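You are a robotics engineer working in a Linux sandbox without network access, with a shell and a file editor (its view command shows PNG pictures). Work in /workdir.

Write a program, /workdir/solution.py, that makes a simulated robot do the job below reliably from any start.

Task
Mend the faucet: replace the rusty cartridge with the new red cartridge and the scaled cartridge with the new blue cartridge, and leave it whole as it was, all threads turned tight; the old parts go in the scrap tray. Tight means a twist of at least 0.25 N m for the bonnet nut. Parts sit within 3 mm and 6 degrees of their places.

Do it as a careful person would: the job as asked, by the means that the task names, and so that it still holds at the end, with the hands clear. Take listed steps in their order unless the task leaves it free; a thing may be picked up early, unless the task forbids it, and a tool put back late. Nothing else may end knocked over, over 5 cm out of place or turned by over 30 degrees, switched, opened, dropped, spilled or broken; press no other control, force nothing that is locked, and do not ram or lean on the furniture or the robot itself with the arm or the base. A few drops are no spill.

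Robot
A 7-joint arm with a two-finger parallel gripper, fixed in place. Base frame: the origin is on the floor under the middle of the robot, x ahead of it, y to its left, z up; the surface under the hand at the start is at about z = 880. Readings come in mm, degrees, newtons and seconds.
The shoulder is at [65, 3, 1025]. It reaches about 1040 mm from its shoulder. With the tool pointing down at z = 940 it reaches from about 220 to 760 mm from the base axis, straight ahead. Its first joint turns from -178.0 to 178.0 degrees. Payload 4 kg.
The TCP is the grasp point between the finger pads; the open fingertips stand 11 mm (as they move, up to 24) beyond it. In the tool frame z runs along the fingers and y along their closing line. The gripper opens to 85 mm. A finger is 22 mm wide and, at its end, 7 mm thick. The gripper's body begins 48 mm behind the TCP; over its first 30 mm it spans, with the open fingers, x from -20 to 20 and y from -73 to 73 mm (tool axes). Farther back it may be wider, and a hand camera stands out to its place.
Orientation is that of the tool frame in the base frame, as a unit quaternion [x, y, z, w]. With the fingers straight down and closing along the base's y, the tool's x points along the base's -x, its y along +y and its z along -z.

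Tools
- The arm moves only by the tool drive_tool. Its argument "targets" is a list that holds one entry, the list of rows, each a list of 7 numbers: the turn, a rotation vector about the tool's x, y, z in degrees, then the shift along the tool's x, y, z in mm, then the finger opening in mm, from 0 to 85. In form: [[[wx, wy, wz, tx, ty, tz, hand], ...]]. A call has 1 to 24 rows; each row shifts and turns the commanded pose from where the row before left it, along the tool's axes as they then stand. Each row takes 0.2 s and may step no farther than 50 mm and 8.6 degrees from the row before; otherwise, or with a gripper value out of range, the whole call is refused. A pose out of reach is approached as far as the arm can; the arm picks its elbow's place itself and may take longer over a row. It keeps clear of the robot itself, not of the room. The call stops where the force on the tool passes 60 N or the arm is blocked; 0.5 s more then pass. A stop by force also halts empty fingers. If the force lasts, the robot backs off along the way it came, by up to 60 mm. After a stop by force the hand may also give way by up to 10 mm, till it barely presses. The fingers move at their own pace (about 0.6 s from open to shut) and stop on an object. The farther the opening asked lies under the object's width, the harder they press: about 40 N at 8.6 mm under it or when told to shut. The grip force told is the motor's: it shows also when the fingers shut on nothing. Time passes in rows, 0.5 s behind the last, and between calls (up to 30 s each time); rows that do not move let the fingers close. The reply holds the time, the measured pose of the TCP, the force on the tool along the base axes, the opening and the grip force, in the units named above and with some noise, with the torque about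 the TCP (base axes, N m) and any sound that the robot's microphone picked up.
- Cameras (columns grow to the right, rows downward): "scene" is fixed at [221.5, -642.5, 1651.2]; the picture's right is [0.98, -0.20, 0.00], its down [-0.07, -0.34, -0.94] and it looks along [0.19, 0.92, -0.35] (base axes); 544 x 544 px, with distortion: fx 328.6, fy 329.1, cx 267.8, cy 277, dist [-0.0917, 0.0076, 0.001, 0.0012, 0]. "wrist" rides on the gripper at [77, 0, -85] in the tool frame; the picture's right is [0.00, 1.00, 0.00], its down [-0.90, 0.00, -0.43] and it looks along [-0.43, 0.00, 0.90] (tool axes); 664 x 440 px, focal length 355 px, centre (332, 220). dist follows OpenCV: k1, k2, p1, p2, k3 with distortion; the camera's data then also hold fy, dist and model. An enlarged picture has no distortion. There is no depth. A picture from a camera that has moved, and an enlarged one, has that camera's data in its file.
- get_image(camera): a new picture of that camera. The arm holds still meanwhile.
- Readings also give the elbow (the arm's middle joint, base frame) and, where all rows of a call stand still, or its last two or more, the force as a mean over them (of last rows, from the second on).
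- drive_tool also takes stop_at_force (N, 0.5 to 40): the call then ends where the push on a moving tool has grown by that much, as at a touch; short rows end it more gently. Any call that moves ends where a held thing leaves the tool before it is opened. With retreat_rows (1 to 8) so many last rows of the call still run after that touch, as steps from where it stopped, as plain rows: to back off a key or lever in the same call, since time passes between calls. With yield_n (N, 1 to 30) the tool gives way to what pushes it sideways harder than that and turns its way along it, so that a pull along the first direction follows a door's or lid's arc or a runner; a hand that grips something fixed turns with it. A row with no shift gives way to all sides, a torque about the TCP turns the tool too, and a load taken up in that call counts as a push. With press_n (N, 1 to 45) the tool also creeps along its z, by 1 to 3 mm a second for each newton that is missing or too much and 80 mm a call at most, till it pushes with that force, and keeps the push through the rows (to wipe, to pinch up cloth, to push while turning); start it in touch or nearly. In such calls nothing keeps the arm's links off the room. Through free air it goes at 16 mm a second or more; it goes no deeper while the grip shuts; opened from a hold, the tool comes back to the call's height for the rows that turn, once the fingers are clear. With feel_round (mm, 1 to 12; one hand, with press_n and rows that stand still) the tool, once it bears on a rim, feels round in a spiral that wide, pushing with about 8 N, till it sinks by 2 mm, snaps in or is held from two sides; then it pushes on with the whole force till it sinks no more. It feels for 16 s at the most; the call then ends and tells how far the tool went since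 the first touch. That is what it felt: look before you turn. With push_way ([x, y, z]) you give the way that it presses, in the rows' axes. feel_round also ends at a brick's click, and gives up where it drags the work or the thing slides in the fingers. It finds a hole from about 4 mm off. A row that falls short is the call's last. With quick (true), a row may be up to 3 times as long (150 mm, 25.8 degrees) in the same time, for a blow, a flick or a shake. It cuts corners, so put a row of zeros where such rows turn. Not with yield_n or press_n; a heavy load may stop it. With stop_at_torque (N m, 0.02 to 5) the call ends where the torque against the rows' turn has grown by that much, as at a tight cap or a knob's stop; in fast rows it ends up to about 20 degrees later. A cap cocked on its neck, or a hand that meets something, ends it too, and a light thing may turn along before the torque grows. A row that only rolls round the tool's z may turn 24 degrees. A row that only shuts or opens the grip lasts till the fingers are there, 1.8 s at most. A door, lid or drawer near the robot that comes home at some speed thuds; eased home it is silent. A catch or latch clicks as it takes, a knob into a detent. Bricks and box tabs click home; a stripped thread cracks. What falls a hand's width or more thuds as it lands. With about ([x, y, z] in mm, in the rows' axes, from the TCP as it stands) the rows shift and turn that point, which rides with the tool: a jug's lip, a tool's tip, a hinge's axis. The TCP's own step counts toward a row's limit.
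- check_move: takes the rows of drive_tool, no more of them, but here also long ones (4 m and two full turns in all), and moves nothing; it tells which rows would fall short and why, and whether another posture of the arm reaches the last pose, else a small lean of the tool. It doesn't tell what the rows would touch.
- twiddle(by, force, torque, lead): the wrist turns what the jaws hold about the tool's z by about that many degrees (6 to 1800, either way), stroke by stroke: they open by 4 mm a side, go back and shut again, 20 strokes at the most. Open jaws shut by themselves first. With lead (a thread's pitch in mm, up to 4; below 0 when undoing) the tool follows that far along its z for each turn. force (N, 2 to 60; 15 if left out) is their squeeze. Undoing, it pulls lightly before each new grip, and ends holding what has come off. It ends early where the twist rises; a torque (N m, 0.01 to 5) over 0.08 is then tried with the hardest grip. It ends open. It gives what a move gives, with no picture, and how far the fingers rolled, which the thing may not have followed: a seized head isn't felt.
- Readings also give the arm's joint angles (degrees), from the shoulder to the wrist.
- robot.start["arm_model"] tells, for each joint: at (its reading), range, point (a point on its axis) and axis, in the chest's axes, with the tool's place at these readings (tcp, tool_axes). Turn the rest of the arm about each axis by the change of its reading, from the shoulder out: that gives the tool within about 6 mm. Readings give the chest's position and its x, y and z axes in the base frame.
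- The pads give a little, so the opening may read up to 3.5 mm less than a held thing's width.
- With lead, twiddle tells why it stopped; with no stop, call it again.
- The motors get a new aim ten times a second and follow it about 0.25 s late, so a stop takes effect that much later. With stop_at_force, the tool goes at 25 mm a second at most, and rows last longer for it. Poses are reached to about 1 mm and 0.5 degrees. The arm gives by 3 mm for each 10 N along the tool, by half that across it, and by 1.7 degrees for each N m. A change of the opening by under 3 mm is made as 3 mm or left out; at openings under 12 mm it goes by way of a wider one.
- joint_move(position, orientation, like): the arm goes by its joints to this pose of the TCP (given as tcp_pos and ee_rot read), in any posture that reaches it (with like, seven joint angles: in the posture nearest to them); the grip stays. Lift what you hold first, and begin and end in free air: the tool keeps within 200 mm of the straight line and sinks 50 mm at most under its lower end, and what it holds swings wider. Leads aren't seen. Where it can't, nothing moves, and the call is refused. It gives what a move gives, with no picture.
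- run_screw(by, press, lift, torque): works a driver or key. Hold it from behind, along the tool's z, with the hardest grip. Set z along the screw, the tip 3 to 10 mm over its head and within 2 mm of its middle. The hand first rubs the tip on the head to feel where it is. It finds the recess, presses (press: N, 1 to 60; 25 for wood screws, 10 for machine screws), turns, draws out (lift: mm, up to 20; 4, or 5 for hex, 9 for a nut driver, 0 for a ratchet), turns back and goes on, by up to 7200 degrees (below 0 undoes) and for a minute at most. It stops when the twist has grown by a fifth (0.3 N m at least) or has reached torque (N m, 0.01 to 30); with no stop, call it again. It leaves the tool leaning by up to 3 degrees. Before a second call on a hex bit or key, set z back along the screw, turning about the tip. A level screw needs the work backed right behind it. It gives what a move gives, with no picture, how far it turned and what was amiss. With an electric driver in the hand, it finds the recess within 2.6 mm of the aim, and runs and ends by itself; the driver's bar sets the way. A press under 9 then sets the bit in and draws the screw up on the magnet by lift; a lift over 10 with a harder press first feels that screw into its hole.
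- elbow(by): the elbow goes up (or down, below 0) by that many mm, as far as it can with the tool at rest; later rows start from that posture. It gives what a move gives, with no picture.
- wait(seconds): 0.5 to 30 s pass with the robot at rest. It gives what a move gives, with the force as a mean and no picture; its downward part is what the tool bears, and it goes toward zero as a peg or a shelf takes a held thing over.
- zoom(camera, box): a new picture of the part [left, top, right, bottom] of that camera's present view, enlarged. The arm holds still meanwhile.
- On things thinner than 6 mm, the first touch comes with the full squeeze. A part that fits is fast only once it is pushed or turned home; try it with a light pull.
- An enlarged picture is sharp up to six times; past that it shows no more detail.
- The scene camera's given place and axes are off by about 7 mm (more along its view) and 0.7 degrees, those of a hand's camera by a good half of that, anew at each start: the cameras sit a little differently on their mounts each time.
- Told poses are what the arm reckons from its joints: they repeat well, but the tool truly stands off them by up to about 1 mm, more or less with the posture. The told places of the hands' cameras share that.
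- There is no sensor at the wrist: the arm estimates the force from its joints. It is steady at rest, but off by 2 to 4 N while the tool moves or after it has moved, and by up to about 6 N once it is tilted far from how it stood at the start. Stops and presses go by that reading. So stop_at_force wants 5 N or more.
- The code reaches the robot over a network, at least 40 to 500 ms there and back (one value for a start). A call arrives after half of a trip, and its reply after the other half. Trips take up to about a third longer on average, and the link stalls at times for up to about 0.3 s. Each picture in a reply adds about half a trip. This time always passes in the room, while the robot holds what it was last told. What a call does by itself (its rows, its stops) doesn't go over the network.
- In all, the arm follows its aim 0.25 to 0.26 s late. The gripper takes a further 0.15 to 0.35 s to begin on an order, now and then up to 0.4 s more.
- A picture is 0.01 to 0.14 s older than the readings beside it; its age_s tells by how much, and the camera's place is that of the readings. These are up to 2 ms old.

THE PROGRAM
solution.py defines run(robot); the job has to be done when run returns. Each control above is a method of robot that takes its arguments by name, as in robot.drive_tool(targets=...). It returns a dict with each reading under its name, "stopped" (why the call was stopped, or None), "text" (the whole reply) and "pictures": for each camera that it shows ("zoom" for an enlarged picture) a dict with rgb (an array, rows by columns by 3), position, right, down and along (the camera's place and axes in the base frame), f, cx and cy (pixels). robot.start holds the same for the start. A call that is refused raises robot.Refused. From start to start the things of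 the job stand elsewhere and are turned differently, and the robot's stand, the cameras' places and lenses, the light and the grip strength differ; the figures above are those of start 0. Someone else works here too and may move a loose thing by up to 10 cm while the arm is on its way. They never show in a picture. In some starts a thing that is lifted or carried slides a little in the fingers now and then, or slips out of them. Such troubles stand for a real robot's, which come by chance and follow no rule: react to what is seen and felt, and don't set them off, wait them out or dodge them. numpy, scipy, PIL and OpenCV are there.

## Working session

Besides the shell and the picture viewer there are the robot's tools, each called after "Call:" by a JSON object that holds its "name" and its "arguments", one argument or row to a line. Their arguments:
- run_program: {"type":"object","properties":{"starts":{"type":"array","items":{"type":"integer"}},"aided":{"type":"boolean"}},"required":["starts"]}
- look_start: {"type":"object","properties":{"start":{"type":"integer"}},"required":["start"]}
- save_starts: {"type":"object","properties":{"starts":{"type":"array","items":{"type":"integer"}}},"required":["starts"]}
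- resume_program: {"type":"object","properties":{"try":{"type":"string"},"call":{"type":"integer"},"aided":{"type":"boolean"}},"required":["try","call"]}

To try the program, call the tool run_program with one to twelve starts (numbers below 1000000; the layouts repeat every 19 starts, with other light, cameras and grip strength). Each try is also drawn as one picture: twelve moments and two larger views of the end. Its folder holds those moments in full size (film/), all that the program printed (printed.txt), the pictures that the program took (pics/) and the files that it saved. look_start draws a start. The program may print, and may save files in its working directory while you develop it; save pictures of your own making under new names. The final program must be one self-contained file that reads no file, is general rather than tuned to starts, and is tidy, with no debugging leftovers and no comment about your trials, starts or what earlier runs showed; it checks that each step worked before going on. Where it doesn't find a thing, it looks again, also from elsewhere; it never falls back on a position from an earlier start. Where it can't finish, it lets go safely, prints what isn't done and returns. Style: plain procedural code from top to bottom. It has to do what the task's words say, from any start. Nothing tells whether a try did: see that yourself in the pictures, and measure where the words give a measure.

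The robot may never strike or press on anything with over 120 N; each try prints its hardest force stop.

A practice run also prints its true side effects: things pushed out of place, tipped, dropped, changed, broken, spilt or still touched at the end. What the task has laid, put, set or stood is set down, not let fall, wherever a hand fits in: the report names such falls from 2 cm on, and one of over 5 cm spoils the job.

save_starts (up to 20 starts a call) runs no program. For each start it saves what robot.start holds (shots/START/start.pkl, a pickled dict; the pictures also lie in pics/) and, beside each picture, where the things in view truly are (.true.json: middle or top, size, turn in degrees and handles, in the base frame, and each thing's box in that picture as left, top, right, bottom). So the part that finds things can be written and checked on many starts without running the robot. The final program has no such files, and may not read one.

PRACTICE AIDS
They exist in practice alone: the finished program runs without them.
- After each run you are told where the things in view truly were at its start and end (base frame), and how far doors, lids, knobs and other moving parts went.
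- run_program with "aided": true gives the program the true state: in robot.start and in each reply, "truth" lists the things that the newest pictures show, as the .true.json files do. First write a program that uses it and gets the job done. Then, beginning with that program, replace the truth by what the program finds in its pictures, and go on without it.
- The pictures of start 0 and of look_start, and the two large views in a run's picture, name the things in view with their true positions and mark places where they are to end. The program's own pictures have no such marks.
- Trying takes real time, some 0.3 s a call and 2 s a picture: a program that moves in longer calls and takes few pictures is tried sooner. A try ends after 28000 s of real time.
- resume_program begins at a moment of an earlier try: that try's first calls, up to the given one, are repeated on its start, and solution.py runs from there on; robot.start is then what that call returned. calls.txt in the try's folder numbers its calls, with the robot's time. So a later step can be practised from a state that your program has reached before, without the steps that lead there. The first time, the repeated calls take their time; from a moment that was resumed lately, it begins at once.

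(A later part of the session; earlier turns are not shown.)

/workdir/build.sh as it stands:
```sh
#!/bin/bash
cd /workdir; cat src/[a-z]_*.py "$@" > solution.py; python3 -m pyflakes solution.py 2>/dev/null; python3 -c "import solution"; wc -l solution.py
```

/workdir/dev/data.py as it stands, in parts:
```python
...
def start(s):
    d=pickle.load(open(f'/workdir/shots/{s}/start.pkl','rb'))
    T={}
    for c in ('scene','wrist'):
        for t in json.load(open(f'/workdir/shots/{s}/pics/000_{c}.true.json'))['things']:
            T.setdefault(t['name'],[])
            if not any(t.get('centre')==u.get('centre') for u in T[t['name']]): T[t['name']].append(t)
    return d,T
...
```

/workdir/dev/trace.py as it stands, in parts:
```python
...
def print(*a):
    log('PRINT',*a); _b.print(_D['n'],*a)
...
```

Call:
{"name": "resume_program", "arguments": {
  "try": "047_start1206",
  "call": 497
}}

```text
start 1206: the program ran to its end; ended at 813 s after 0 calls; force stops 0; side effects: none; picture: runs/049_start1206/film.png
truly, at the start (base frame, mm): red cartridge middle [400.0, -252.0, 915.0], turned -135.0 degrees; blue cartridge middle [242.0, -482.0, 915.0], turned 17.0 degrees; bonnet nut middle [375.0, -532.0, 970.0], turned 90.0 degrees; hot lever handle middle [375.0, -553.0, 1009.0], turned 90.0 degrees; bonnet nut middle [375.0, -328.0, 970.0], turned 90.0 degrees; cold lever handle middle [375.0, -307.0, 1009.0], turned 90.0 degrees; faucet scrap top [342.0, -663.0, 884.0], turned 95.0 degrees; faucet stand middle [390.0, -430.0, 985.0], turned 90.0 degrees; copper pipe piece middle [80.0, -308.0, 887.0], turned -7.0 degrees; copper pipe piece middle [100.0, -377.0, 887.0], turned 4.0 degrees
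truly, at the end (base frame, mm): blue cartridge middle [242.0, -482.0, 915.0], turned 17.0 degrees; bonnet nut middle [375.0, -532.0, 970.0], turned 145.0 degrees; hot lever handle middle [374.0, -554.0, 1009.0], turned 89.0 degrees; bonnet nut middle [375.0, -329.0, 970.0], turned 90.0 degrees; cold lever handle middle [375.0, -307.0, 1009.0], turned 90.0 degrees; rusty cartridge middle [305.0, -652.0, 919.0], turned 20.0 degrees; faucet scrap top [342.0, -663.0, 884.0], turned 95.0 degrees; faucet stand middle [390.0, -430.0, 985.0], turned 90.0 degrees; scrap tray middle [342.0, -663.0, 895.0], turned 95.0 degrees; copper coupling middle [175.0, -746.0, 896.0], turned -65.0 degrees; tool battery middle [75.0, -545.0, 910.0], turned -107.0 degrees; copper pipe piece middle [100.0, -377.0, 887.0], turned 4.0 degrees; tool battery middle [50.0, -670.0, 910.0], turned -81.0 degrees; copper pipe piece middle [80.0, -308.0, 887.0], turned -7.0 degrees; thread tape spool middle [161.0, -848.0, 888.0], turned -27.0 degrees; thirty amp fuse middle [58.0, -791.0, 887.0], turned -58.0 degrees
clock: 813.3
tcp_pos: [375.4, -532.4, 1046.1]
ee_rot: [0.869, -0.496, 0.002, -0.001]
force: [1.2, 0.8, -0.6]
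mean force: [1.25, 0.78, -0.55]
wrist_torque: [-0.1, 0.14, 0.02]
grip_width: 84.8
grasp_force: 0.1
joint angles: [-60.5, 46.9, -3.2, 35.2, 2.2, 97.8, -0.8]
elbow: [206.1, -270.1, 1311.9]
joints allow a turn about the tool's z of: [180.0, -190.0]
chest position: [-0.1, -0.0, 1024.9]
chest axes: [[1.0, 0.0, 0.0], [0.0, 1.0, 0.0], [0.0, 0.0, 1.0]]
stops so far: 1
```

```bash
cd /workdir; sed -n 1,135p src/g_find.py
```

```text
# ---------------------------------------------------------------- finding the other things

def known_pixels(view):
    """Where the parts whose places are known show in this view."""
    mask = np.zeros(view['rgb'].shape[:2], np.uint8)
    for part in S['parts']:
        if part['place'] not in ('hand', 'lost'):
            points = part_points(part['shape'], part['foot'], part['axes'])
            cv2.fillConvexPoly(mask, cv2.convexHull(project(view, points).astype(np.int32)), 1)
    return cv2.dilate(mask, np.ones((11, 11))) > 0


def bare_pixels(view):
    """Where the picture shows bare bench: wide, smooth stretches of one hue."""
    light, slope = light_and_slope(view)
    _, patches, stats, _ = cv2.connectedComponentsWithStats((slope > 0.28).astype(np.uint8))
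    rough = ((patches > 0) & (stats[patches, cv2.CC_STAT_AREA] > 60)) | (light.max(-1) < 7.5)
    hue, unclipped = light / light.mean(-1, keepdims=True), light.max(-1) < 15.6
    usual = np.median(hue[~rough & unclipped & (light.min(-1) > 9)], 0)
    rough |= unclipped & (np.linalg.norm(hue - usual, axis=-1) > 0.045)
    _, patches, stats, _ = cv2.connectedComponentsWithStats(cv2.erode((~rough).astype(np.uint8), np.ones((5, 5))))
    return ((patches > 0) & (stats[patches, cv2.CC_STAT_AREA] > 4000)).astype(np.float32)


def survey():
    """Take wide pictures of the bench all round the faucet, to compare later ones with."""
    S['survey'] = []
    for along, front in ((190, 85), (190, -140), (0, -140), (-180, -140), (-180, 85), (0, 85)):
        place = on_faucet(along, front)
        view_from(place, 20, 320, [azimuth(place)])
        view = look()
        S['survey'].append(dict(view, known=known_pixels(view)))


def map_clutter():
    """Note how high other things stand on the bench: up to where some surveyed picture sees bare bench past them."""
    grid = level_grid(on_faucet(0, 0), 480, 4)
    bare = [bare_pixels(view) for view in S['survey']]
    solid, heights = (distances(obstacles(), grid + 2 * UP) > 14) & ~within_tray(grid), 0
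    for height in range(2, 70, 8):
        for view, mask in zip(S['survey'], bare):
            solid &= sample(mask, project(view, grid + height * UP)) < 0.5
        heights += np.float32(8) * solid
    S['clutter'] = (grid[0, 0], heights)


def overviews():
    """Each surveyed picture with a new one from the same pose."""
    S['grip'] = 85
    rise = max(S['bench'] + 200 - S['p'][2], 0)
    move(at_height(S['p'], min(S['p'][2] + rise, ceiling(S['p'], S['R']))))
    for before in S['survey']:
        travel(*before['hand'][:2])
        yield before, look()


def in_tray(x, y, height=0.0):
    middle, yaw = S['tray']
    return at_height(middle, S['bench'] + height) + x * heading(yaw) + y * heading(yaw + 90)


def within_tray(point):
    middle, yaw = S['tray']
    return (np.abs((point - middle) @ heading(np.array([yaw, yaw + 90])).T) < TRAY_HALF).all(-1)


def fit_tray(view):
    """Where the yellow tray fits best in this view: score, middle and direction."""
    grid, shade = level_grid(on_faucet(0, 0), 460, 4), tint(view['rgb'], 'yellow')
    yellow, seen = 1.0, True
    for level in (grid + 3 * UP, grid + (TRAY_HEIGHT - 1) * UP):
        pixels = project(view, level)
        yellow = np.minimum(yellow, np.clip(8 * sample(shade, pixels) - 3.2, -1, 1))
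        seen = seen & in_picture(view, pixels) & ((level - view['p']) @ view['R'][:, 2] > 0)
    patch, fits = level_grid(np.zeros(3), 120, 4), []
    for yaw in range(0, 180, 3):
        beyond = (np.abs(patch @ heading(np.array([yaw, yaw + 90])).T) - TRAY_HALF).max(-1)
        inner, outer = beyond < 0, (beyond > 0) & (beyond < 20)
        score = cv2.filter2D(yellow * seen, -1, (inner / inner.sum() - 0.5 * outer / outer.sum()).astype(np.float32))
        fits.append((score.max(), grid.reshape(-1, 3)[score.argmax()], yaw))
    return max(fits, key=by_first)


def tray_has_moved(view):
    """Whether this view shows bench where the tray was, or the tray where it was not. The dark hand tells nothing."""
    x, y, _ = level_grid(np.zeros(3), 120, 5).reshape(-1, 3).T
    beyond = np.maximum(np.abs(x) - TRAY_HALF[0], np.abs(y) - TRAY_HALF[1])
    pixels = project(view, in_tray(x[:, None], y[:, None], TRAY_HEIGHT / 2))
    rgb = sample(view['rgb'], pixels)
    yellow, telling = tint(rgb, 'yellow') > 0.4, in_picture(view, pixels) & (rgb.max(-1) > 100)
    wrong = np.where(yellow, beyond > 16, beyond < -12)
    return np.sum(wrong & telling) > 0.4 * np.sum(yellow & telling)


def find_tray():
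    """Look straight at the tray where it was last seen, and all round if it is not there."""
    seen = S['tray'] = S['tray'] or max((fit_tray(view) for view in S['survey']), key=by_first)[1:]
    for _ in range(3):
        view_from(seen[0], 22, 300)
        score, *seen = fit_tray(look())
        if score > 0.5:
            for part in parts_at('tray') if apart(seen[0], S['tray'][0]) > 8 else ():
                part['foot'] = seen[0] + turn(wrap(seen[1] - S['tray'][1], 180) * UP) @ (part['foot'] - S['tray'][0])
            S['tray'] = seen
            return
        seen = max((fit_tray(view) for _, view in overviews()), key=by_first)[1:]
    raise Trouble('the scrap tray is not to be seen')


def middle_of(part):
    return part['foot'] + part['shape']['top'] / 2 * part['axes'][:, 2]


def parts_at(place):
    return [part for part in S['parts'] if part['place'] == place]


def beside(part):
    """The part, and all that shares its valve with it."""
    return parts_at(part['place']) if part['place'] in S['valves'] else [part]


def top_of(side):
    return max(parts_at(side), key=lambda part: (part['shape']['seated'], part['shape']['top']))


def bare_shape(part):
    """What shows of the part's shape: a valve hides a cartridge's body."""
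    shape = part['shape']
    if shape is CARTRIDGE and part['place'] in S['valves']:
        return {'drums': shape['drums'][1:], 'circles': shape['circles'][:1]}
    return shape


def sight(part, reach):
```

```bash
cd /workdir && cat > solution.py <<'E'
def run(robot):
    print({k: v for k, v in robot.start.items() if k not in ('pictures', 'arm_model', 'text')})
E
```

```text
(no output)
```

Call:
{"name": "resume_program", "arguments": {
  "try": "047_start1206",
  "call": 498
}}

```text
start 1206: the program ran to its end; ended at 815 s after 0 calls; force stops 0; side effects: none; picture: runs/050_start1206/film.png
truly, at the start (base frame, mm): red cartridge middle [400.0, -252.0, 915.0], turned -135.0 degrees; blue cartridge middle [242.0, -482.0, 915.0], turned 17.0 degrees; bonnet nut middle [375.0, -532.0, 970.0], turned 90.0 degrees; hot lever handle middle [375.0, -553.0, 1009.0], turned 90.0 degrees; bonnet nut middle [375.0, -328.0, 970.0], turned 90.0 degrees; cold lever handle middle [375.0, -307.0, 1009.0], turned 90.0 degrees; faucet scrap top [342.0, -663.0, 884.0], turned 95.0 degrees; faucet stand middle [390.0, -430.0, 985.0], turned 90.0 degrees; copper pipe piece middle [80.0, -308.0, 887.0], turned -7.0 degrees; copper pipe piece middle [100.0, -377.0, 887.0], turned 4.0 degrees
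truly, at the end (base frame, mm): blue cartridge middle [242.0, -482.0, 915.0], turned 17.0 degrees; bonnet nut middle [375.0, -532.0, 970.0], turned 145.0 degrees; hot lever handle middle [374.0, -554.0, 1009.0], turned 89.0 degrees; bonnet nut middle [375.0, -329.0, 970.0], turned 90.0 degrees; cold lever handle middle [375.0, -307.0, 1009.0], turned 90.0 degrees; rusty cartridge middle [305.0, -652.0, 919.0], turned 20.0 degrees; scaled cartridge middle [375.0, -329.0, 979.0], turned 90.0 degrees; faucet scrap top [342.0, -663.0, 884.0], turned 95.0 degrees; faucet stand middle [390.0, -430.0, 985.0], turned 90.0 degrees; scrap tray middle [342.0, -663.0, 895.0], turned 95.0 degrees; tool battery middle [75.0, -545.0, 910.0], turned -107.0 degrees; copper pipe piece middle [100.0, -377.0, 887.0], turned 4.0 degrees; copper coupling middle [175.0, -746.0, 896.0], turned -65.0 degrees; tool battery middle [50.0, -670.0, 910.0], turned -81.0 degrees; copper pipe piece middle [80.0, -308.0, 887.0], turned -7.0 degrees; thread tape spool middle [161.0, -848.0, 888.0], turned -27.0 degrees
{'stopped': None, 'clock': 814.5, 'tcp_pos': [364.8, -511.1, 1058.5], 'ee_rot': [0.866, -0.499, 0.002, -0.001], 'force': [-1.1, 0.8, -1.7], 'wrist_torque': [-0.11, -0.29, -0.03], 'grip_width': 84.8, 'grasp_force': 0.0, 'joint angles': [-60.6, 42.1, -3.3, 42.3, 2.0, 95.5, -1.6], 'elbow': [194.1, -247.9, 1337.2], "joints allow a turn about the tool's z of": [190.0, -190.0], 'chest position': [-0.1, -0.0, 1024.9], 'chest axes': [[1.0, 0.0, 0.0], [0.0, 1.0, 0.0], [0.0, 0.0, 1.0]], 'stops so far': 1}
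```

```bash
cd /workdir; grep -h "press_n': 45" runs/04[3-6]_*/log.txt | cut -c1-190 | head -50; grep -h -A3 "press_n': 45" runs/046_start7[2-5]/log.txt | cut -c1-200 | head -30
```

```text
 667  1076    > drive_tool {'press_n': 45} stop:  ['heard: snap'] [ 580.2  224.6 1047. ] F [-8.1 -3.  44.4] Tz 0.03 w 0.0 
 759  1220    > drive_tool {'press_n': 45} stop:  ['heard: snap'] [ 580.7  124.7 1047.1] F [-7.6 -3.  44.9] Tz 0.18 w 0.0 
 449   680    > drive_tool {'press_n': 45} stop:  ['heard: snap'] [ 534.  -287.1 1048.1] F [-3.7  2.9 45.7] Tz -0.14 w 0.0 
 842  1255    > drive_tool {'press_n': 45} stop:  ['heard: snap'] [ 390.3 -143.4 1047.9] F [-7.2  2.8 44.8] Tz 0.1 w 0.0 
 999  1556    > drive_tool {'press_n': 45} stop:  ['heard: snap'] [ 377.8  222.2 1046.8] F [-7.  -4.6 44.9] Tz 0.02 w 0.0 
 420   623    > drive_tool {'press_n': 45} stop:  ['heard: snap'] [ 534.6 -217.7 1047.1] F [-11.5   5.4  45.1] Tz 0.25 w 0.0 
 800  1152    > drive_tool {'press_n': 45} stop:  ['heard: snap'] [ 391.   -73.8 1047.1] F [-11.4  -1.4  46.1] Tz 0.38 w 0.0 
 416   626    > drive_tool {'press_n': 45} stop:  ['heard: snap'] [ 531.4  274.7 1047.1] F [-7.2 -5.4 44.3] Tz 0.01 w 0.0 
 826  1266    > drive_tool {'press_n': 45} stop:  ['heard: snap'] [ 378.   124.9 1047.1] F [-7.4 -5.5 45.5] Tz 0.15 w 0.0 
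 821  1346    > drive_tool {'press_n': 45} stop:  ['heard: snap'] [ 373.7 -327.9 1046.6] F [-5.3  4.7 44.5] Tz -0.04 w 0.0 
 460   732    > drive_tool {'press_n': 45} stop:  ['heard: snap'] [ 533.6 -215.4 1047.2] F [-10.8   3.6  45.6] Tz 0.09 w 0.0 
 829  1312    > drive_tool {'press_n': 45} stop:  ['heard: snap'] [ 390.5  -72.4 1047.1] F [-10.3   3.3  44.7] Tz -0.1 w 0.0 
 418   650    > drive_tool {'press_n': 45} stop:  ['heard: snap'] [ 531.2  274.2 1045.9] F [-9.5 -5.9 44.5] Tz 0.18 w 0.0 
 803  1228    > drive_tool {'press_n': 45} stop:  ['heard: snap'] [ 328.5  273.8 1046.6] F [-6.8 -6.3 44.9] Tz 0.15 w 0.0 
 415   755    > drive_tool {'press_n': 45} stop:  ['heard: snap'] [ 571.9 -250.1 1046.8] F [-4.5  2.4 44.3] Tz -0.17 w 0.0 
 424   620    > drive_tool {'press_n': 45} stop:  ['heard: snap'] [ 531.3  175.3 1047.1] F [-8.4 -3.5 46.1] Tz -0.02 w 0.0 
 794  1146    > drive_tool {'press_n': 45} stop:  ['heard: snap'] [ 328.5  174.  1047.1] F [-6.7 -6.4 45.1] Tz 0.07 w 0.0 
 417   648    > drive_tool {'press_n': 45} stop:  ['heard: snap'] [ 581.1  225.5 1046.8] F [-3.9 -2.2 45. ] Tz 0.12 w 0.0 
 406   666    > drive_tool {'press_n': 45} stop:  ['heard: snap'] [ 531.3  174.7 1046.7] F [-8.1 -3.1 46.2] Tz -0.04 w 0.0 
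 785  1252    > drive_tool {'press_n': 45} stop:  ['heard: snap'] [ 327.9  174.6 1046.8] F [-6.8 -6.2 45.3] Tz -0.11 w 0.0 
 401   604    > drive_tool {'press_n': 45} stop:  ['heard: snap'] [ 580.   175.3 1046.8] F [-8.8 -1.7 44.5] Tz 0.14 w 0.0 
 794  1158    > drive_tool {'press_n': 45} stop:  ['heard: snap'] [ 377.8  173.8 1047. ] F [-8.  -3.9 44.9] Tz 0.14 w 0.0 
 438   671    > drive_tool {'press_n': 45} stop:  ['heard: snap'] [ 531.1  275.7 1047. ] F [-8.8 -3.5 43.8] Tz -0.12 w 0.0 
 541   841    > drive_tool {'press_n': 45} stop:  ['heard: snap'] [ 581.4  324.9 1046.9] F [-3.3 -0.8 45. ] Tz 0.09 w 0.0 
 926  1410    > drive_tool {'press_n': 45} stop:  ['heard: snap'] [ 377.3  324.1 1046.8] F [-6.2 -6.1 44.3] Tz -0.06 w 0.0 
 455   825    > drive_tool {'press_n': 45} stop:  ['heard: snap'] [ 175.1 -531.5 1047. ] F [-0.4  6.8 44.7] Tz 0.08 w 0.0 
 892  1593    > drive_tool {'press_n': 45} stop:  ['heard: snap'] [ 174.7 -327.4 1046.9] F [-3.5  7.9 44.2] Tz 0.17 w 0.0 
 778  1144    > drive_tool {'press_n': 45} stop:  ['heard: snap'] [ 426.4  -37.7 1047. ] F [-9.2 -0.3 45.6] Tz 0.14 w 0.0 
 795  1261    > drive_tool {'press_n': 45} stop:  ['heard: snap'] [ 378.8  224.3 1047. ] F [-6.  -6.7 45. ] Tz 0.06 w 0.0 
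 414   668    > drive_tool {'press_n': 45} stop:  ['heard: snap'] [ 531.3  275.1 1046.8] F [-5.5 -1.8 44.7] Tz -0.19 w 0.0 
 797  1245    > drive_tool {'press_n': 45} stop:  ['heard: snap'] [ 328.6  274.7 1046.8] F [-5.9 -6.4 46.3] Tz -0.13 w 0.0 
 457   792    > drive_tool {'press_n': 45} stop:  ['heard: snap'] [ 531.2  175.3 1046.9] F [-7.7 -2.7 45.4] Tz 0.08 w 0.0 
 826  1404    > drive_tool {'press_n': 45} stop:  ['heard: snap'] [ 328.3  174.9 1047.1] F [-6.  -6.2 44.6] Tz 0.23 w 0.0 
 401   604    > drive_tool {'press_n': 45} stop:  ['heard: snap'] [ 580.   175.3 1046.8] F [-8.8 -1.7 44.5] Tz 0.14 w 0.0 
 404   608  press_cap -> True  
 404   608  check_valve hot
 405   609    travel [ 556.59  168.44 1064.93] ax15.0/0.0 -> None err 0.6 j [20. 30.  3. 63. -2. 87. -3.] drift 1 
--
 794  1158    > drive_tool {'press_n': 45} stop:  ['heard: snap'] [ 377.8  173.8 1047. ] F [-8.  -3.9 44.9] Tz 0.14 w 0.0 
 797  1162  press_cap -> True  
 797  1162  check_valve cold
 798  1163    travel [ 356.04  161.04 1064.93] ax30.0/0.0 -> None err 0.9 j [21.  4. -9. 98.  1. 77.  0.] drift -1 
--
 438   671    > drive_tool {'press_n': 45} stop:  ['heard: snap'] [ 531.1  275.7 1047. ] F [-8.8 -3.5 43.8] Tz -0.12 w 0.0 
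 441   675  press_cap -> True  
 441   675  check_valve hot
 442   676    travel [ 509.87  263.65 1065.15] ax30.0/0.0 -> None err 0.4 j [38. 30. 15. 64. -7. 88.  5.] drift 5 
--
 541   841    > drive_tool {'press_n': 45} stop:  ['heard: snap'] [ 581.4  324.9 1046.9] F [-3.3 -0.8 45. ] Tz 0.09 w 0.0 
 544   846  press_cap -> True  
 544   846  check_valve hot
 546   848    travel [ 559.28  312.48 1064.96] ax30.0/0.0 -> None err 0.8 j [32. 41.  0. 43. -0. 96. -2.] drift 0 
--
 926  1410    > drive_tool {'press_n': 45} stop:  ['heard: snap'] [ 377.3  324.1 1046.8] F [-6.2 -6.1 44.3] Tz -0.06 w 0.0 
 929  1414  press_cap -> True  
 929  1414  check_valve cold
 930  1415    travel [ 360.38  305.86 1064.96] ax45.0/0.0 -> None err 0.4 j [46. 16.  2. 84. -1. 80.  0.] drift 1 
```

Call:
{"name": "resume_program", "arguments": {
  "try": "047_start1206",
  "call": 495
}}

```text
start 1206: the program ran to its end; ended at 810 s after 0 calls; force stops 0; side effects: faucet handle0 is still touched; picture: runs/051_start1206/film.png
truly, at the start (base frame, mm): red cartridge middle [400.0, -252.0, 915.0], turned -135.0 degrees; blue cartridge middle [242.0, -482.0, 915.0], turned 17.0 degrees; bonnet nut middle [375.0, -532.0, 970.0], turned 90.0 degrees; hot lever handle middle [375.0, -553.0, 1009.0], turned 90.0 degrees; bonnet nut middle [375.0, -328.0, 970.0], turned 90.0 degrees; cold lever handle middle [375.0, -307.0, 1009.0], turned 90.0 degrees; faucet scrap top [342.0, -663.0, 884.0], turned 95.0 degrees; faucet stand middle [390.0, -430.0, 985.0], turned 90.0 degrees; copper pipe piece middle [80.0, -308.0, 887.0], turned -7.0 degrees; copper pipe piece middle [100.0, -377.0, 887.0], turned 4.0 degrees
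truly, at the end (base frame, mm): blue cartridge middle [242.0, -482.0, 915.0], turned 17.0 degrees; bonnet nut middle [375.0, -532.0, 970.0], turned 145.0 degrees; hot lever handle middle [374.0, -554.0, 1009.0], turned 89.0 degrees; bonnet nut middle [375.0, -329.0, 970.0], turned 90.0 degrees; cold lever handle middle [375.0, -307.0, 1009.0], turned 90.0 degrees; rusty cartridge middle [305.0, -652.0, 919.0], turned 20.0 degrees; faucet scrap top [342.0, -663.0, 884.0], turned 95.0 degrees; faucet stand middle [390.0, -430.0, 985.0], turned 90.0 degrees; scrap tray middle [342.0, -663.0, 895.0], turned 95.0 degrees; copper coupling middle [175.0, -746.0, 896.0], turned -65.0 degrees; tool battery middle [75.0, -545.0, 910.0], turned -107.0 degrees; copper pipe piece middle [100.0, -377.0, 887.0], turned 4.0 degrees; tool battery middle [50.0, -670.0, 910.0], turned -81.0 degrees; copper pipe piece middle [80.0, -308.0, 887.0], turned -7.0 degrees; thread tape spool middle [161.0, -848.0, 888.0], turned -27.0 degrees; thirty amp fuse middle [58.0, -791.0, 887.0], turned -58.0 degrees
{'stopped': None, 'clock': 809.9, 'tcp_pos': [375.2, -532.1, 1046.4], 'ee_rot': [0.868, -0.496, 0.002, 0.001], 'force': [-3.8, 4.6, 9.7], 'wrist_torque': [-0.22, 0.09, 0.13], 'grip_width': 0.0, 'grasp_force': 36.8, 'joint angles': [-60.4, 46.8, -3.2, 35.5, 2.3, 97.6, -0.9], 'elbow': [207.1, -268.9, 1313.2], "joints allow a turn about the tool's z of": [180.0, -190.0], 'chest position': [-0.3, 0.2, 1024.9], 'chest axes': [[1.0, 0.0, 0.0002], [0.0, 1.0, -0.0002], [-0.0002, 0.0002, 1.0]], 'stops so far': 1}
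```

Call:
{"name": "resume_program", "arguments": {
  "try": "047_start1206",
  "call": 494
}}

```text
start 1206: the program ran to its end; ended at 808 s after 0 calls; force stops 0; side effects: faucet handle0 is still touched; picture: runs/052_start1206/film.png
truly, at the start (base frame, mm): red cartridge middle [400.0, -252.0, 915.0], turned -135.0 degrees; blue cartridge middle [242.0, -482.0, 915.0], turned 17.0 degrees; bonnet nut middle [375.0, -532.0, 970.0], turned 90.0 degrees; hot lever handle middle [375.0, -553.0, 1009.0], turned 90.0 degrees; bonnet nut middle [375.0, -328.0, 970.0], turned 90.0 degrees; cold lever handle middle [375.0, -307.0, 1009.0], turned 90.0 degrees; faucet scrap top [342.0, -663.0, 884.0], turned 95.0 degrees; faucet stand middle [390.0, -430.0, 985.0], turned 90.0 degrees; copper pipe piece middle [80.0, -308.0, 887.0], turned -7.0 degrees; copper pipe piece middle [100.0, -377.0, 887.0], turned 4.0 degrees
truly, at the end (base frame, mm): blue cartridge middle [242.0, -482.0, 915.0], turned 17.0 degrees; bonnet nut middle [375.0, -532.0, 970.0], turned 145.0 degrees; hot lever handle middle [374.0, -554.0, 1010.0], turned 89.0 degrees; bonnet nut middle [375.0, -329.0, 970.0], turned 90.0 degrees; cold lever handle middle [375.0, -307.0, 1009.0], turned 90.0 degrees; rusty cartridge middle [305.0, -652.0, 919.0], turned 20.0 degrees; faucet scrap top [342.0, -663.0, 884.0], turned 95.0 degrees; faucet stand middle [390.0, -430.0, 985.0], turned 90.0 degrees; scrap tray middle [342.0, -663.0, 895.0], turned 95.0 degrees; copper coupling middle [175.0, -746.0, 896.0], turned -65.0 degrees; tool battery middle [75.0, -545.0, 910.0], turned -107.0 degrees; copper pipe piece middle [100.0, -377.0, 887.0], turned 4.0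 degrees; tool battery middle [50.0, -670.0, 910.0], turned -81.0 degrees; copper pipe piece middle [80.0, -308.0, 887.0], turned -7.0 degrees; thread tape spool middle [161.0, -848.0, 888.0], turned -27.0 degrees; thirty amp fuse middle [58.0, -791.0, 887.0], turned -58.0 degrees
{'stopped': None, 'clock': 808.3, 'tcp_pos': [374.8, -531.4, 1046.2], 'ee_rot': [0.868, -0.496, 0.015, 0.008], 'force': [-4.5, 4.5, 44.8], 'mean force': [-3.36, 3.68, 33.39], 'wrist_torque': [0.27, 0.1, 0.25], 'grip_width': 0.0, 'grasp_force': 37.4, 'joint angles': [-60.6, 44.8, -3.5, 39.5, 2.5, 93.9, -1.0], 'elbow': [201.1, -261.1, 1322.9], "joints allow a turn about the tool's z of": [190.0, -190.0], 'chest position': [-0.6, 0.8, 1024.7], 'chest axes': [[1.0, 0.0, 0.0007], [0.0, 1.0, -0.0009], [-0.0007, 0.0009, 1.0]], 'heard': 'snap', 'stops so far': 1}
```

```bash
cd /workdir && ./build.sh && md5sum solution.py old/solution_final_047.py && sed -n '135,420p' src/g_find.py
```

```text
1771 solution.py
5b6bb988e13b07929d2c62e29835d613  solution.py
5b6bb988e13b07929d2c62e29835d613  old/solution_final_047.py
def sight(part, reach):
    """Look for a standing part from here, within reach of its known place: its foot and axes, or None."""
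    view = look_closely(middle_of(part), reach + (55 if part['shape'] is HANDLE else 32))
    share, foot, axes = fit_nearby(view, bare_shape(part), part['foot'], part['axes'], reach)
    return (foot, axes) if share > 0.4 else None


def shift_valve(side, shift):
    for part in parts_at(side):
        part['foot'] = part['foot'] + shift


def follow_valve(side):
    """Look at the valve's top part, from two sides if it seems shifted. Tells by how much, or None if it is not seen."""
    top, shifts, yaws = top_of(side), [], ()
    for _ in range(3):
        view_from(middle_of(top), 20, 150, yaws, parts_at(side))
        found = sight(top, 10)
        yaws = yaw_and_lean(S['R'])[0] + np.array([-120, 120])
        if found:
            top['axes'] = found[1]
            shifts.append(found[0] - top['foot'])
            if np.linalg.norm(shifts[-1]) < 0.9:
                return 0.0
        if len(shifts) == 2:
            shift_valve(side, np.mean(shifts, 0))
            return np.linalg.norm(np.mean(shifts, 0))
    return None


def refind_faucet():
    """Find the stand again after it was shifted: the two valves' top parts at their spacing."""
    fits = {side: [] for side in S['valves']}
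    for side, found in fits.items():
        top = top_of(side)
        shape = {key: bare_shape(top)[key] for key in ('drums', 'circles')}
        for front in (-60, 60):
            view_from(middle_of(top) + front * heading(faucet_line() + 90), 15, 260, [faucet_line()], parts_at(side))
            view = look()
            for foot in level_grid(top['foot'], 120, 40).reshape(-1, 3):
                share, foot, _ = fit_shift(view, shape, foot, np.eye(3), 22)
                found.append((share, foot - top['foot']))
    pairs = [(hot[0] * cold[0], hot[1], cold[1]) for hot in fits['hot'] for cold in fits['cold']
             if abs(apart(cap_of('hot') + hot[1], cap_of('cold') + cold[1]) - VALVE_SPACING) < 5]
    score, *shifts = max(pairs, key=by_first, default=[0])
    if score > 0.2:
        for side, shift in zip(('hot', 'cold'), shifts):
            shift_valve(side, shift)


def check_valve(side):
    """Make sure that the valve's top part is there, and follow the faucet if it has shifted."""
    shift = follow_valve(side)
    if shift is None:
        refind_faucet()
    if shift is None or shift > 3:
        shifts = {each: follow_valve(each) for each in S['valves']}
        if shifts[side] is None:
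            top = top_of(side)
            if top['shape'] is not SEAT:
                top['place'] = 'lost'
            raise Trouble(f"the {top['name']} is not to be seen on the faucet")


def coloured_spots(view, colour):
    """Places where something of this colour shows at the height of a cartridge's collar, other than the caps."""
    shade = cv2.GaussianBlur(tint(view['rgb'], colour), (0, 0), 3)
    caps = project(view, [middle_of(valve['handle']) + 14 * UP for valve in S['valves'].values()])
    pixels = [pixel for pixel in peaks(shade, 0.45, 8, 25)[0] if np.linalg.norm(caps - pixel, axis=1).min() > 15]
    points = on_plane(view, np.reshape(pixels, (-1, 2)), S['bench'] + 33)
    return [point for point in points if apart(point, on_faucet(0, 0)) < 400 and distances(obstacles(), point) > 8]


def find_cartridge(part):
    """Find a new cartridge among the spots of its colour, the nearest to the faucet first."""
    spots = [spot for view in S['survey'] for spot in coloured_spots(view, part['colour'])]
    for spot in sorted(spots, key=lambda spot: apart(spot, on_faucet(0, 0)))[:8]:
        part['foot'] = at_height(spot, S['bench'])
        view_from(middle_of(part), 20, 190)
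        found = sight(part, 16)
        if found:
            part.update(foot=found[0], place='bench')
            return
    search(part)


def news(before, view, colour):
    """How much there is round each pixel that was not there before, or that has the colour."""
    light, slope = light_and_slope(view)
    pixels = np.dstack(np.meshgrid(np.arange(light.shape[1]), np.arange(light.shape[0])))
    source = project(before, on_plane(view, pixels, S['bench'] + 20))
    old = sample(light_and_slope(before)[0], source)
    old += np.median(light - old, axis=(0, 1))
    change = np.maximum(light - cv2.dilate(old, np.ones((5, 5))), cv2.erode(old, np.ones((5, 5))) - light).max(-1)
    new = (change > 0.8) & (cv2.dilate(slope, np.ones((9, 9))) > 0.4) & in_picture(before, source) & ~before['known']
    if colour:
        new |= tint(view['rgb'], colour) > 0.45
    return cv2.GaussianBlur((new & ~known_pixels(view)).astype(np.float32), (0, 0), 14, borderType=cv2.BORDER_CONSTANT)


def changed_spots(part):
    """Places on the bench or the stand where something new shows, each with how clearly."""
    grid = level_grid(on_faucet(0, 0, 18), 450, 5)
    local = (grid - on_faucet(0, 0)) @ turn(faucet_line() * UP)
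    grid[(np.abs(local[..., :2]) < STAND[1][:2]).all(-1), 2] += STAND[2][2] - 4
    seen = np.sort([sample(news(before, view, part['colour']), project(view, grid)) for before, view in overviews()], 0)
    score = (seen[-1] + 0.5 * seen[-2] + 0.25 * seen[-3]) * (np.linalg.norm(grid - SHOULDER, axis=-1) < 760)
    return [(height, grid[row, column]) for (column, row), height in zip(*peaks(score, 0.12, 8, 13))]


def collar_colour(views, foot, axes):
    """Red or blue if a cartridge at this pose shows that colour, else None."""
    ring = heading(np.arange(0, 360, 15.0)) @ axes.T
    pixels = []
    for view in views:
        facing = ring[ring @ unit(view['p'] - foot) > 0]
        points = foot + np.vstack([13 * facing + 32 * axes[:, 2], 15 * facing + 29 * axes[:, 2]])
        pixels.extend(sample(view['rgb'], project(view, points)))
    return next((colour for colour in ('red', 'blue') if np.median(tint(np.array(pixels), colour)) > 0.3), None)


def identify(part, spot):
    """Look at a spot from three sides for a part in any pose. Tells whether it is there, and notes how."""
    shape, side, bench = part['shape'], part['side'], S['bench']
    part['place'], S['grip'] = 'lost', 85
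    seat = S['valves'][side]['seat']['foot']
    on_valve = apart(spot, seat) < 14
    views, yaws = [], ()
    for _ in range(3):
        view_from(spot, 32, 240, yaws, parts_at(side) if on_valve else ())
        views.append(look_closely(spot, 80))
        yaws = [yaw_and_lean(views[0]['hand'][1])[0] + 120 * len(views)]
    if on_valve:
        levels = bench + shape['seated'] + np.arange(0, 31 if shape is not NUT else 55, 3)
    else:
        levels = bench + np.array([46, 50, 54, 58, 62] if spot[2] > bench + 45 else [4] if within_tray(spot) else [0])
    share, foot, axes = fit_anyhow(views, shape, spot, levels)
    if share < 0.4 or (shape is CARTRIDGE and collar_colour(views, foot, axes) != part['colour']):
        return False
    if any(other['place'] != 'lost' and other['shape'] is shape and np.linalg.norm(other['foot'] - foot) < 20
           for other in S['parts']):
        return False
    part.update(foot=foot, axes=axes, place='astray')
    if axes[2, 2] > 0.992:
        upright = turn(bearing(axes[:, 0]) * UP)
        if apart(foot, seat) < 2.5:
            part.update(foot=at_height(seat, foot[2]), axes=upright, place=side)
        elif foot[2] < bench + 8:
            place = 'tray' if within_tray(foot) else 'bench'
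            part.update(foot=at_height(foot, bench + TRAY_FLOOR * (place == 'tray')), axes=upright, place=place)
    return True


def search(part):
    """Find a part that is not where it was left: on its valve, or wherever the bench has changed."""
    part['place'], last = 'lost', part['foot']
    on_valve = S['valves'][part['side']]['seat']['foot'] + (part['shape']['seated'] - SEAT['seated'] + 25) * UP
    spots = changed_spots(part) + [(0.6 if apart(last, on_valve) < 60 else 0.2, on_valve)]
    for _, spot in sorted(spots, key=lambda entry: apart(entry[1], last) / 1500 - entry[0]):
        if identify(part, spot):
            return
    raise Trouble(f"the {part['name']} is not to be seen")


def find_ports(part):
    """Turn the cartridge's axes to its two dark ports, seen from the side."""
    angles, yaws, seen, brass = np.arange(360.0), (), [], []
    for _ in range(3):
        view_from(part['foot'] + 14 * UP, 42, 250, yaws, [part])
        view = look_closely(part['foot'] + 14 * UP, 25)
        rough = fit_shift(view, CARTRIDGE, part['foot'], part['axes'], 3, view['R'])
        share, foot, _ = fit_finely([view], CARTRIDGE, *rough[1:], view['R'].T[:2])
        if share < 0.45:
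            raise Trouble(f"the {part['name']} has moved")
        ring = foot + 11.3 * heading(angles) + np.arange(12.5, 16)[:, None, None] * UP
        facing = (np.abs(wrap(angles - bearing(view['p'] - foot))) < 52) & in_sight(view, ring[0])
        r, g, b = sample(view['rgb'], project(view, ring[:, facing])).mean(0).T
        seen.extend(angles[facing])
        brass.extend((r - b) / (r + g + b + 30))
        unseen = np.setdiff1d(angles % 180, np.array(seen) % 180)
        if len(unseen) < 10:
            break
        gap = bearing(heading(2 * unseen).sum(0)) / 2
        yaws = (gap, gap + 180)
    spins = np.arange(0, 180, 0.5)
    inside = np.clip((22.5 - np.abs(wrap(np.array(seen) - spins[:, None], 180))) / 2, 0, 1)
    match = [-np.corrcoef(port, brass)[0, 1] if port.std() else 0 for port in inside]
    if max(match) < 0.6:
        raise Trouble(f"the ports of the {part['name']} do not show")
    part['axes'] = turn(spins[np.argmax(match)] * UP)


def locate(part):
    """Find exactly where a part is now."""
    if part['place'] in S['valves']:
        return check_valve(part['place'])
    if part['place'] == 'lost' or (part['place'] == 'astray' and not identify(part, middle_of(part))):
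        search(part)
    if part['place'] in ('bench', 'tray'):
        S['grip'] = 85
        view_from(middle_of(part), 20, 190, without=[part])
        found = sight(part, 14)
        if not found:
            part['place'] = 'lost'
            raise Trouble(f"the {part['name']} has moved")
        part['foot'], part['axes'] = found


def free_bench(near):
    """Look behind the faucet, near a place. Tells for a grid of points how far each is from any unknown thing."""
    middle, line = on_faucet(0, -135), heading(faucet_line())
    view_from(middle + 0.4 * ((near - middle) @ line) * line, 24, 340, [faucet_line() + 90])
    view, grid = look(), level_grid(middle, 300, 2)
    pixels = project(view, grid)
    shaded = sample(cv2.dilate(known_pixels(view).astype(np.float32), np.ones((41, 41))), pixels) > 0.9
    bare = (sample(bare_pixels(view), pixels) > 0.9) | (shaded & (clutter_height(grid) < 4))
    return grid[0, 0], 2 * cv2.distanceTransform(bare.astype(np.uint8), cv2.DIST_L2, 5)


def leaning_cost(blocks, points, spot, spin):
    """How hard it is for a leaning hand to get at the top of a part that lies here, pointing this way."""
    p, costs = spot + 15 * heading(spin) + 25 * UP, [5000]
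    for R in (hand_axes(spin + 180) @ turn([0, 48, 0]), hand_axes(spin) @ turn([0, -36, 0])):
        costs.append(hazard(blocks, points, [(p, R), (p + 70 * UP, R)]) + 150 * max(strain(p, R) + 10, 0))
    return min(costs)


def bench_goals(part, lying):
    """Costs, spots and spins for a part on bare bench behind the faucet, to stand there or to lie till it is stood up."""
    corner, free = free_bench(part['foot'])
    pitch = 20 if lying else 10
    spots = np.array([on_faucet(along, front) for along in range(-220, 221, pitch) for front in range(-220, -89, pitch)])
    blocks, points = obstacles([part]), hand_points(85 if part['shape'] is HANDLE else 60)
    bare, clear = sample(free, (spots - corner)[:, :2] / 2), distances(blocks, spots + 20 * UP)
    away = np.hypot(*(spots - middle_of(part)).T[:2])
    costs = 2 * away + 8 * np.maximum(55 - bare, 0) + 8 * np.maximum(65 - clear, 0) + 1000 * lying * (away < 30)
    usable = (bare > 28 + 10 * lying) & (clear > 40 + 5 * lying)
    usable &= [NEAREST + 30 < apart(spot, SHOULDER) < 620 for spot in spots]
    goals = []
    for cost, spot in zip(costs[usable], spots[usable]):
        spins = np.arange(0, 360, 15)
        if part['shape'] is HANDLE and not lying:
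            tips = spot + 55 * heading(spins)
            spins = spins[np.minimum(sample(free, (tips - corner)[:, :2] / 2), distances(blocks, tips + 20 * UP)) > 18]
        goals += [(cost + (leaning_cost(blocks, points, spot, spin) if lying else 0), spot, spin) for spin in spins]
    if not goals:
        raise Trouble(f"there is no room on the bench for the {part['name']}")
    return sorted(goals, key=by_first)


def tray_goals(part):
    """Costs, spots and spins for standing a part in the tray, clear of the walls and of what is in it."""
    spots = [in_tray(x, y, TRAY_FLOOR) for x in (-18, 0, 18) for y in (-36, 0, 36)]
    spots = [spot for spot in spots if all(apart(spot, other['foot']) > 50 for other in parts_at('tray') if other is not part)]
    return sorted([(2 * apart(spot, SHOULDER), spot, spin) for spot in spots for spin in range(0, 360, 20)], key=by_first)


def valve_goals(part, side):
    """Costs, spots and spins for a part on its valve: the lever outward, the ports across, the nut on its thread."""
    shape, line = part['shape'], faucet_line()
    foot = at_height(S['valves'][side]['seat']['foot'], S['bench'] + shape['seated'])
    if shape is HANDLE:
        return [(0, foot, line if side == 'hot' else line + 180)]
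    if shape is CARTRIDGE:
        return [(0, foot, line + 90), (0, foot, line - 90)]
    return [(0, foot + THREAD_LENGTH * UP, spin) for spin in range(0, 360, 15)]
```

```bash
cd /workdir && sed -n '1,95p' src/f_faucet.py; cat dev/ed.py; cat dev/y3.py | head -40
```

```text
# ---------------------------------------------------------------- finding the faucet

def guess_faucet(view):
    """Places of the red and the blue cap in a far view: a valve's spacing apart, on a dark stand."""
    z = S['bench'] + CAP_HEIGHT
    spots = {}
    for colour in ('red', 'blue'):
        shade = tint(view['rgb'], colour)
        around = cv2.medianBlur(np.clip(shade * 100 + 100, 0, 255).astype(np.uint8), 21) / np.float32(100) - 1
        pixels, heights = peaks(cv2.GaussianBlur(shade, (0, 0), 1.2) - around, 0.2, 400)
        spots[colour] = [(point, min(height, 0.6)) for point, height in zip(on_plane(view, pixels, z), heights)
                         if apart(point, SHOULDER) < 800][:40]
    light = cv2.GaussianBlur(view['rgb'][..., 0].astype(np.float32), (0, 0), 0.7)
    guesses = []
    for hot, redness in spots['red']:
        for cold, blueness in spots['blue']:
            error = apart(hot, cold) - VALVE_SPACING
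            if abs(error) > 25:
                continue
            line = at_height((hot + cold) / 2, S['bench']) + np.linspace(-120, 120, 25)[:, None] * unit(hot - cold)
            near = np.cross(UP, unit(hot - cold))
            near *= np.sign(near @ (view['p'] - hot))
            wall = project(view, np.stack([line + 38 * near + height * UP for height in (15, 25, 35)]))
            bench = project(view, np.stack([line + out * near for out in (70, 85)]))
            if in_picture(view, wall).all():
                dark = 1 - np.median(sample(light, wall)) / max(np.median(sample(light, bench)), 1)
                score = np.sqrt(redness * blueness) * np.exp(-(error / 16) ** 2 / 2) * max(dark, 0) ** 2
                guesses.append((score, hot, cold))
    return [guess[1:] for guess in sorted(guesses, key=lambda guess: -guess[0]) if guess[0] > 0.08]


def find_disc(view, near, radius, colour, reach):
    """Middle of the level coloured disc of this radius that lies within reach of a point, or None."""
    pitch = 0.25 if reach < 20 else 0.5
    grid = level_grid(near, reach + 2 * radius, pitch)
    shade = cv2.GaussianBlur(sample(tint(view['rgb'], colour), project(view, grid)), (0, 0), 0.4 / pitch)
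    distance = np.linalg.norm(level_grid(np.zeros(3), radius + 4, pitch), axis=-1)
    inner, outer = distance < radius - 1, (distance > radius + 1) & (distance < radius + 4)
    kernel = (inner / inner.sum() - outer / outer.sum()).astype(np.float32)
    pixels, _ = peaks(cv2.filter2D(shade, -1, kernel), 0.15, 5, int(radius / pitch))
    for column, row in pixels:
        distance = np.linalg.norm(grid - grid[row, column], axis=-1)
        low = np.median(shade[(distance > radius + 1.5) & (distance < radius + 4)])
        high = np.median(shade[distance < radius - 1.5])
        weight = np.clip((shade - low) / max(high - low, 1e-3) * 2.5 - 0.75, 0, 1) * (distance < radius + 2.5)
        area = weight.sum() * pitch ** 2 / (np.pi * radius ** 2)
        if 0.75 < area < 1.3:
            middle = (grid * weight[..., None]).sum((0, 1)) / weight.sum()
            rim = np.array([middle + (radius + 1) * heading(angle) for angle in range(0, 360, 45)])
            if apart(middle, near) < reach and in_picture(view, project(view, rim)).all():
                return middle
    return None


def new_part(name, shape, side, foot, axes, place, colour=None):
    part = {'name': name, 'shape': shape, 'side': side, 'foot': foot, 'axes': axes, 'place': place,
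            'colour': colour, 'tries': 0}
    S['parts'].append(part)
    return part


def build_faucet(hot, cold):
    """Set up the valves and their parts under these two caps."""
    S['parts'], S['valves'] = [], {}
    for side, colour, worn, cap, other in (('hot', 'red', 'rusty', hot, cold), ('cold', 'blue', 'scaled', cold, hot)):
        valve = S['valves'][side] = {'colour': colour}
        for key, name, shape in (('seat', f'{side} valve', SEAT), ('old', f'{worn} cartridge', CARTRIDGE),
                                 ('nut', f'{side} bonnet nut', NUT), ('handle', f'{side} handle', HANDLE)):
            foot = at_height(cap, S['bench'] + shape['seated'])
            valve[key] = new_part(name, shape, side, foot, turn(bearing(cap - other) * UP), side)
        valve['new'] = new_part(f'{colour} cartridge', CARTRIDGE, side, foot, np.eye(3), 'lost', colour)


def cap_of(side):
    return at_height(S['valves'][side]['seat']['foot'], S['bench'] + CAP_HEIGHT)


def hover_over(hot, cold, yaw):
    """Go to a high place from which the wrist camera overlooks both valves."""
    p, R = cold + 0.3 * (hot - cold), hand_axes(yaw)
    swing_to(at_height(p, min(S['bench'] + 320, ceiling(p, R))), R)


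def find_faucet():
    """Find both caps from afar, and make sure of them from above."""
    move(at_height(S['p'], max(S['p'][2], min(S['bench'] + 320, ceiling(S['p'], S['R'])))))
    for aside in (None, -35, 35, 0):
        if aside is not None:
            swing_to(at_height(SHOULDER + 300 * heading(aside), S['bench'] + 400), hand_axes(aside))
        for hot, cold in (guess_faucet(look_from_afar()) + guess_faucet(look()))[:3]:
            try:
                hover_over(hot, cold, bearing(hot - cold) - 90)
            except S['robot'].Refused:
                continue
            view = look()
def sub(p,a,b,new):
    p='/workdir/'+p; s=open(p).read(); i=s.index(a); j=s.index(b,i+1) if b else len(s)
    open(p,'w').write(s[:i]+new+s[j:])
def rep(p,a,b):
    p='/workdir/'+p; s=open(p).read(); assert a in s,(p,a); open(p,'w').write(s.replace(a,b))

_rng=[None]; _plan={'at':None}; _done=set()
_bring=bring
def bring(part,place):
    _plan['want']=_rng[0].random()<0.45 and not(place=='tray' and part['place']=='tray')
    _plan['left']=_rng[0].uniform(5,90)
    return _bring(part,place)
_follow=follow
def follow(poses,**o):
    if S['held'] and _plan.get('want') and not o:
        part=S['held']; rows,p,R,k=[],S['p'],S['R'],None
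        for goal in poses:
            for q,Q in poses_between(p,R,*goal,step=45.0):
                _plan['left']-=np.linalg.norm(q-p)
                if k is None and _plan['left']<0: k=len(rows)
                rows.append([*map(float,Rotation.from_matrix(R.T@Q).as_rotvec(degrees=True)),*map(float,R.T@(q-p)),0.0]); p,R=q,Q
        if k is not None:
            _plan['want']=False; k=min(k,20); rows=(rows+[[0.0]*7]*3)[:k+3]
            rows=[r[:6]+[float(S['width']+12)*(i>=k)] for i,r in enumerate(rows)]
            note(S['robot'].drive_tool(targets=[rows])); log('DROPPED',part['name'],S['p'],k)
            S['grip']=S['width']; rest(3); p=S['p']; S['held']=None; part.update(place='lost',foot=p)
            raise Trouble('dropped '+part['name'])
    return _follow(poses,**o)
_mend=mend
def mend(side):
    if side==_plan['side']:
        _mend(side); log('SIDE DONE'); raise Trouble('side done')
_r3=_run
def _run(robot):
    _rng[0]=np.random.default_rng(int(abs(robot.start['tcp_pos'][0]*10+robot.start['joint angles'][0]*1000))+SEED)
    _plan['side']=['hot','cold'][int(_rng[0].integers(2))]
    _r3(robot)
_id=identify
_cnt=[0]
def identify(part,spot):
    _cnt[0]+=1
    if _cnt[0]>35: raise RuntimeError('dev limit')
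    return _id(part,spot)
def list_undone(): pass
SEED=3
```

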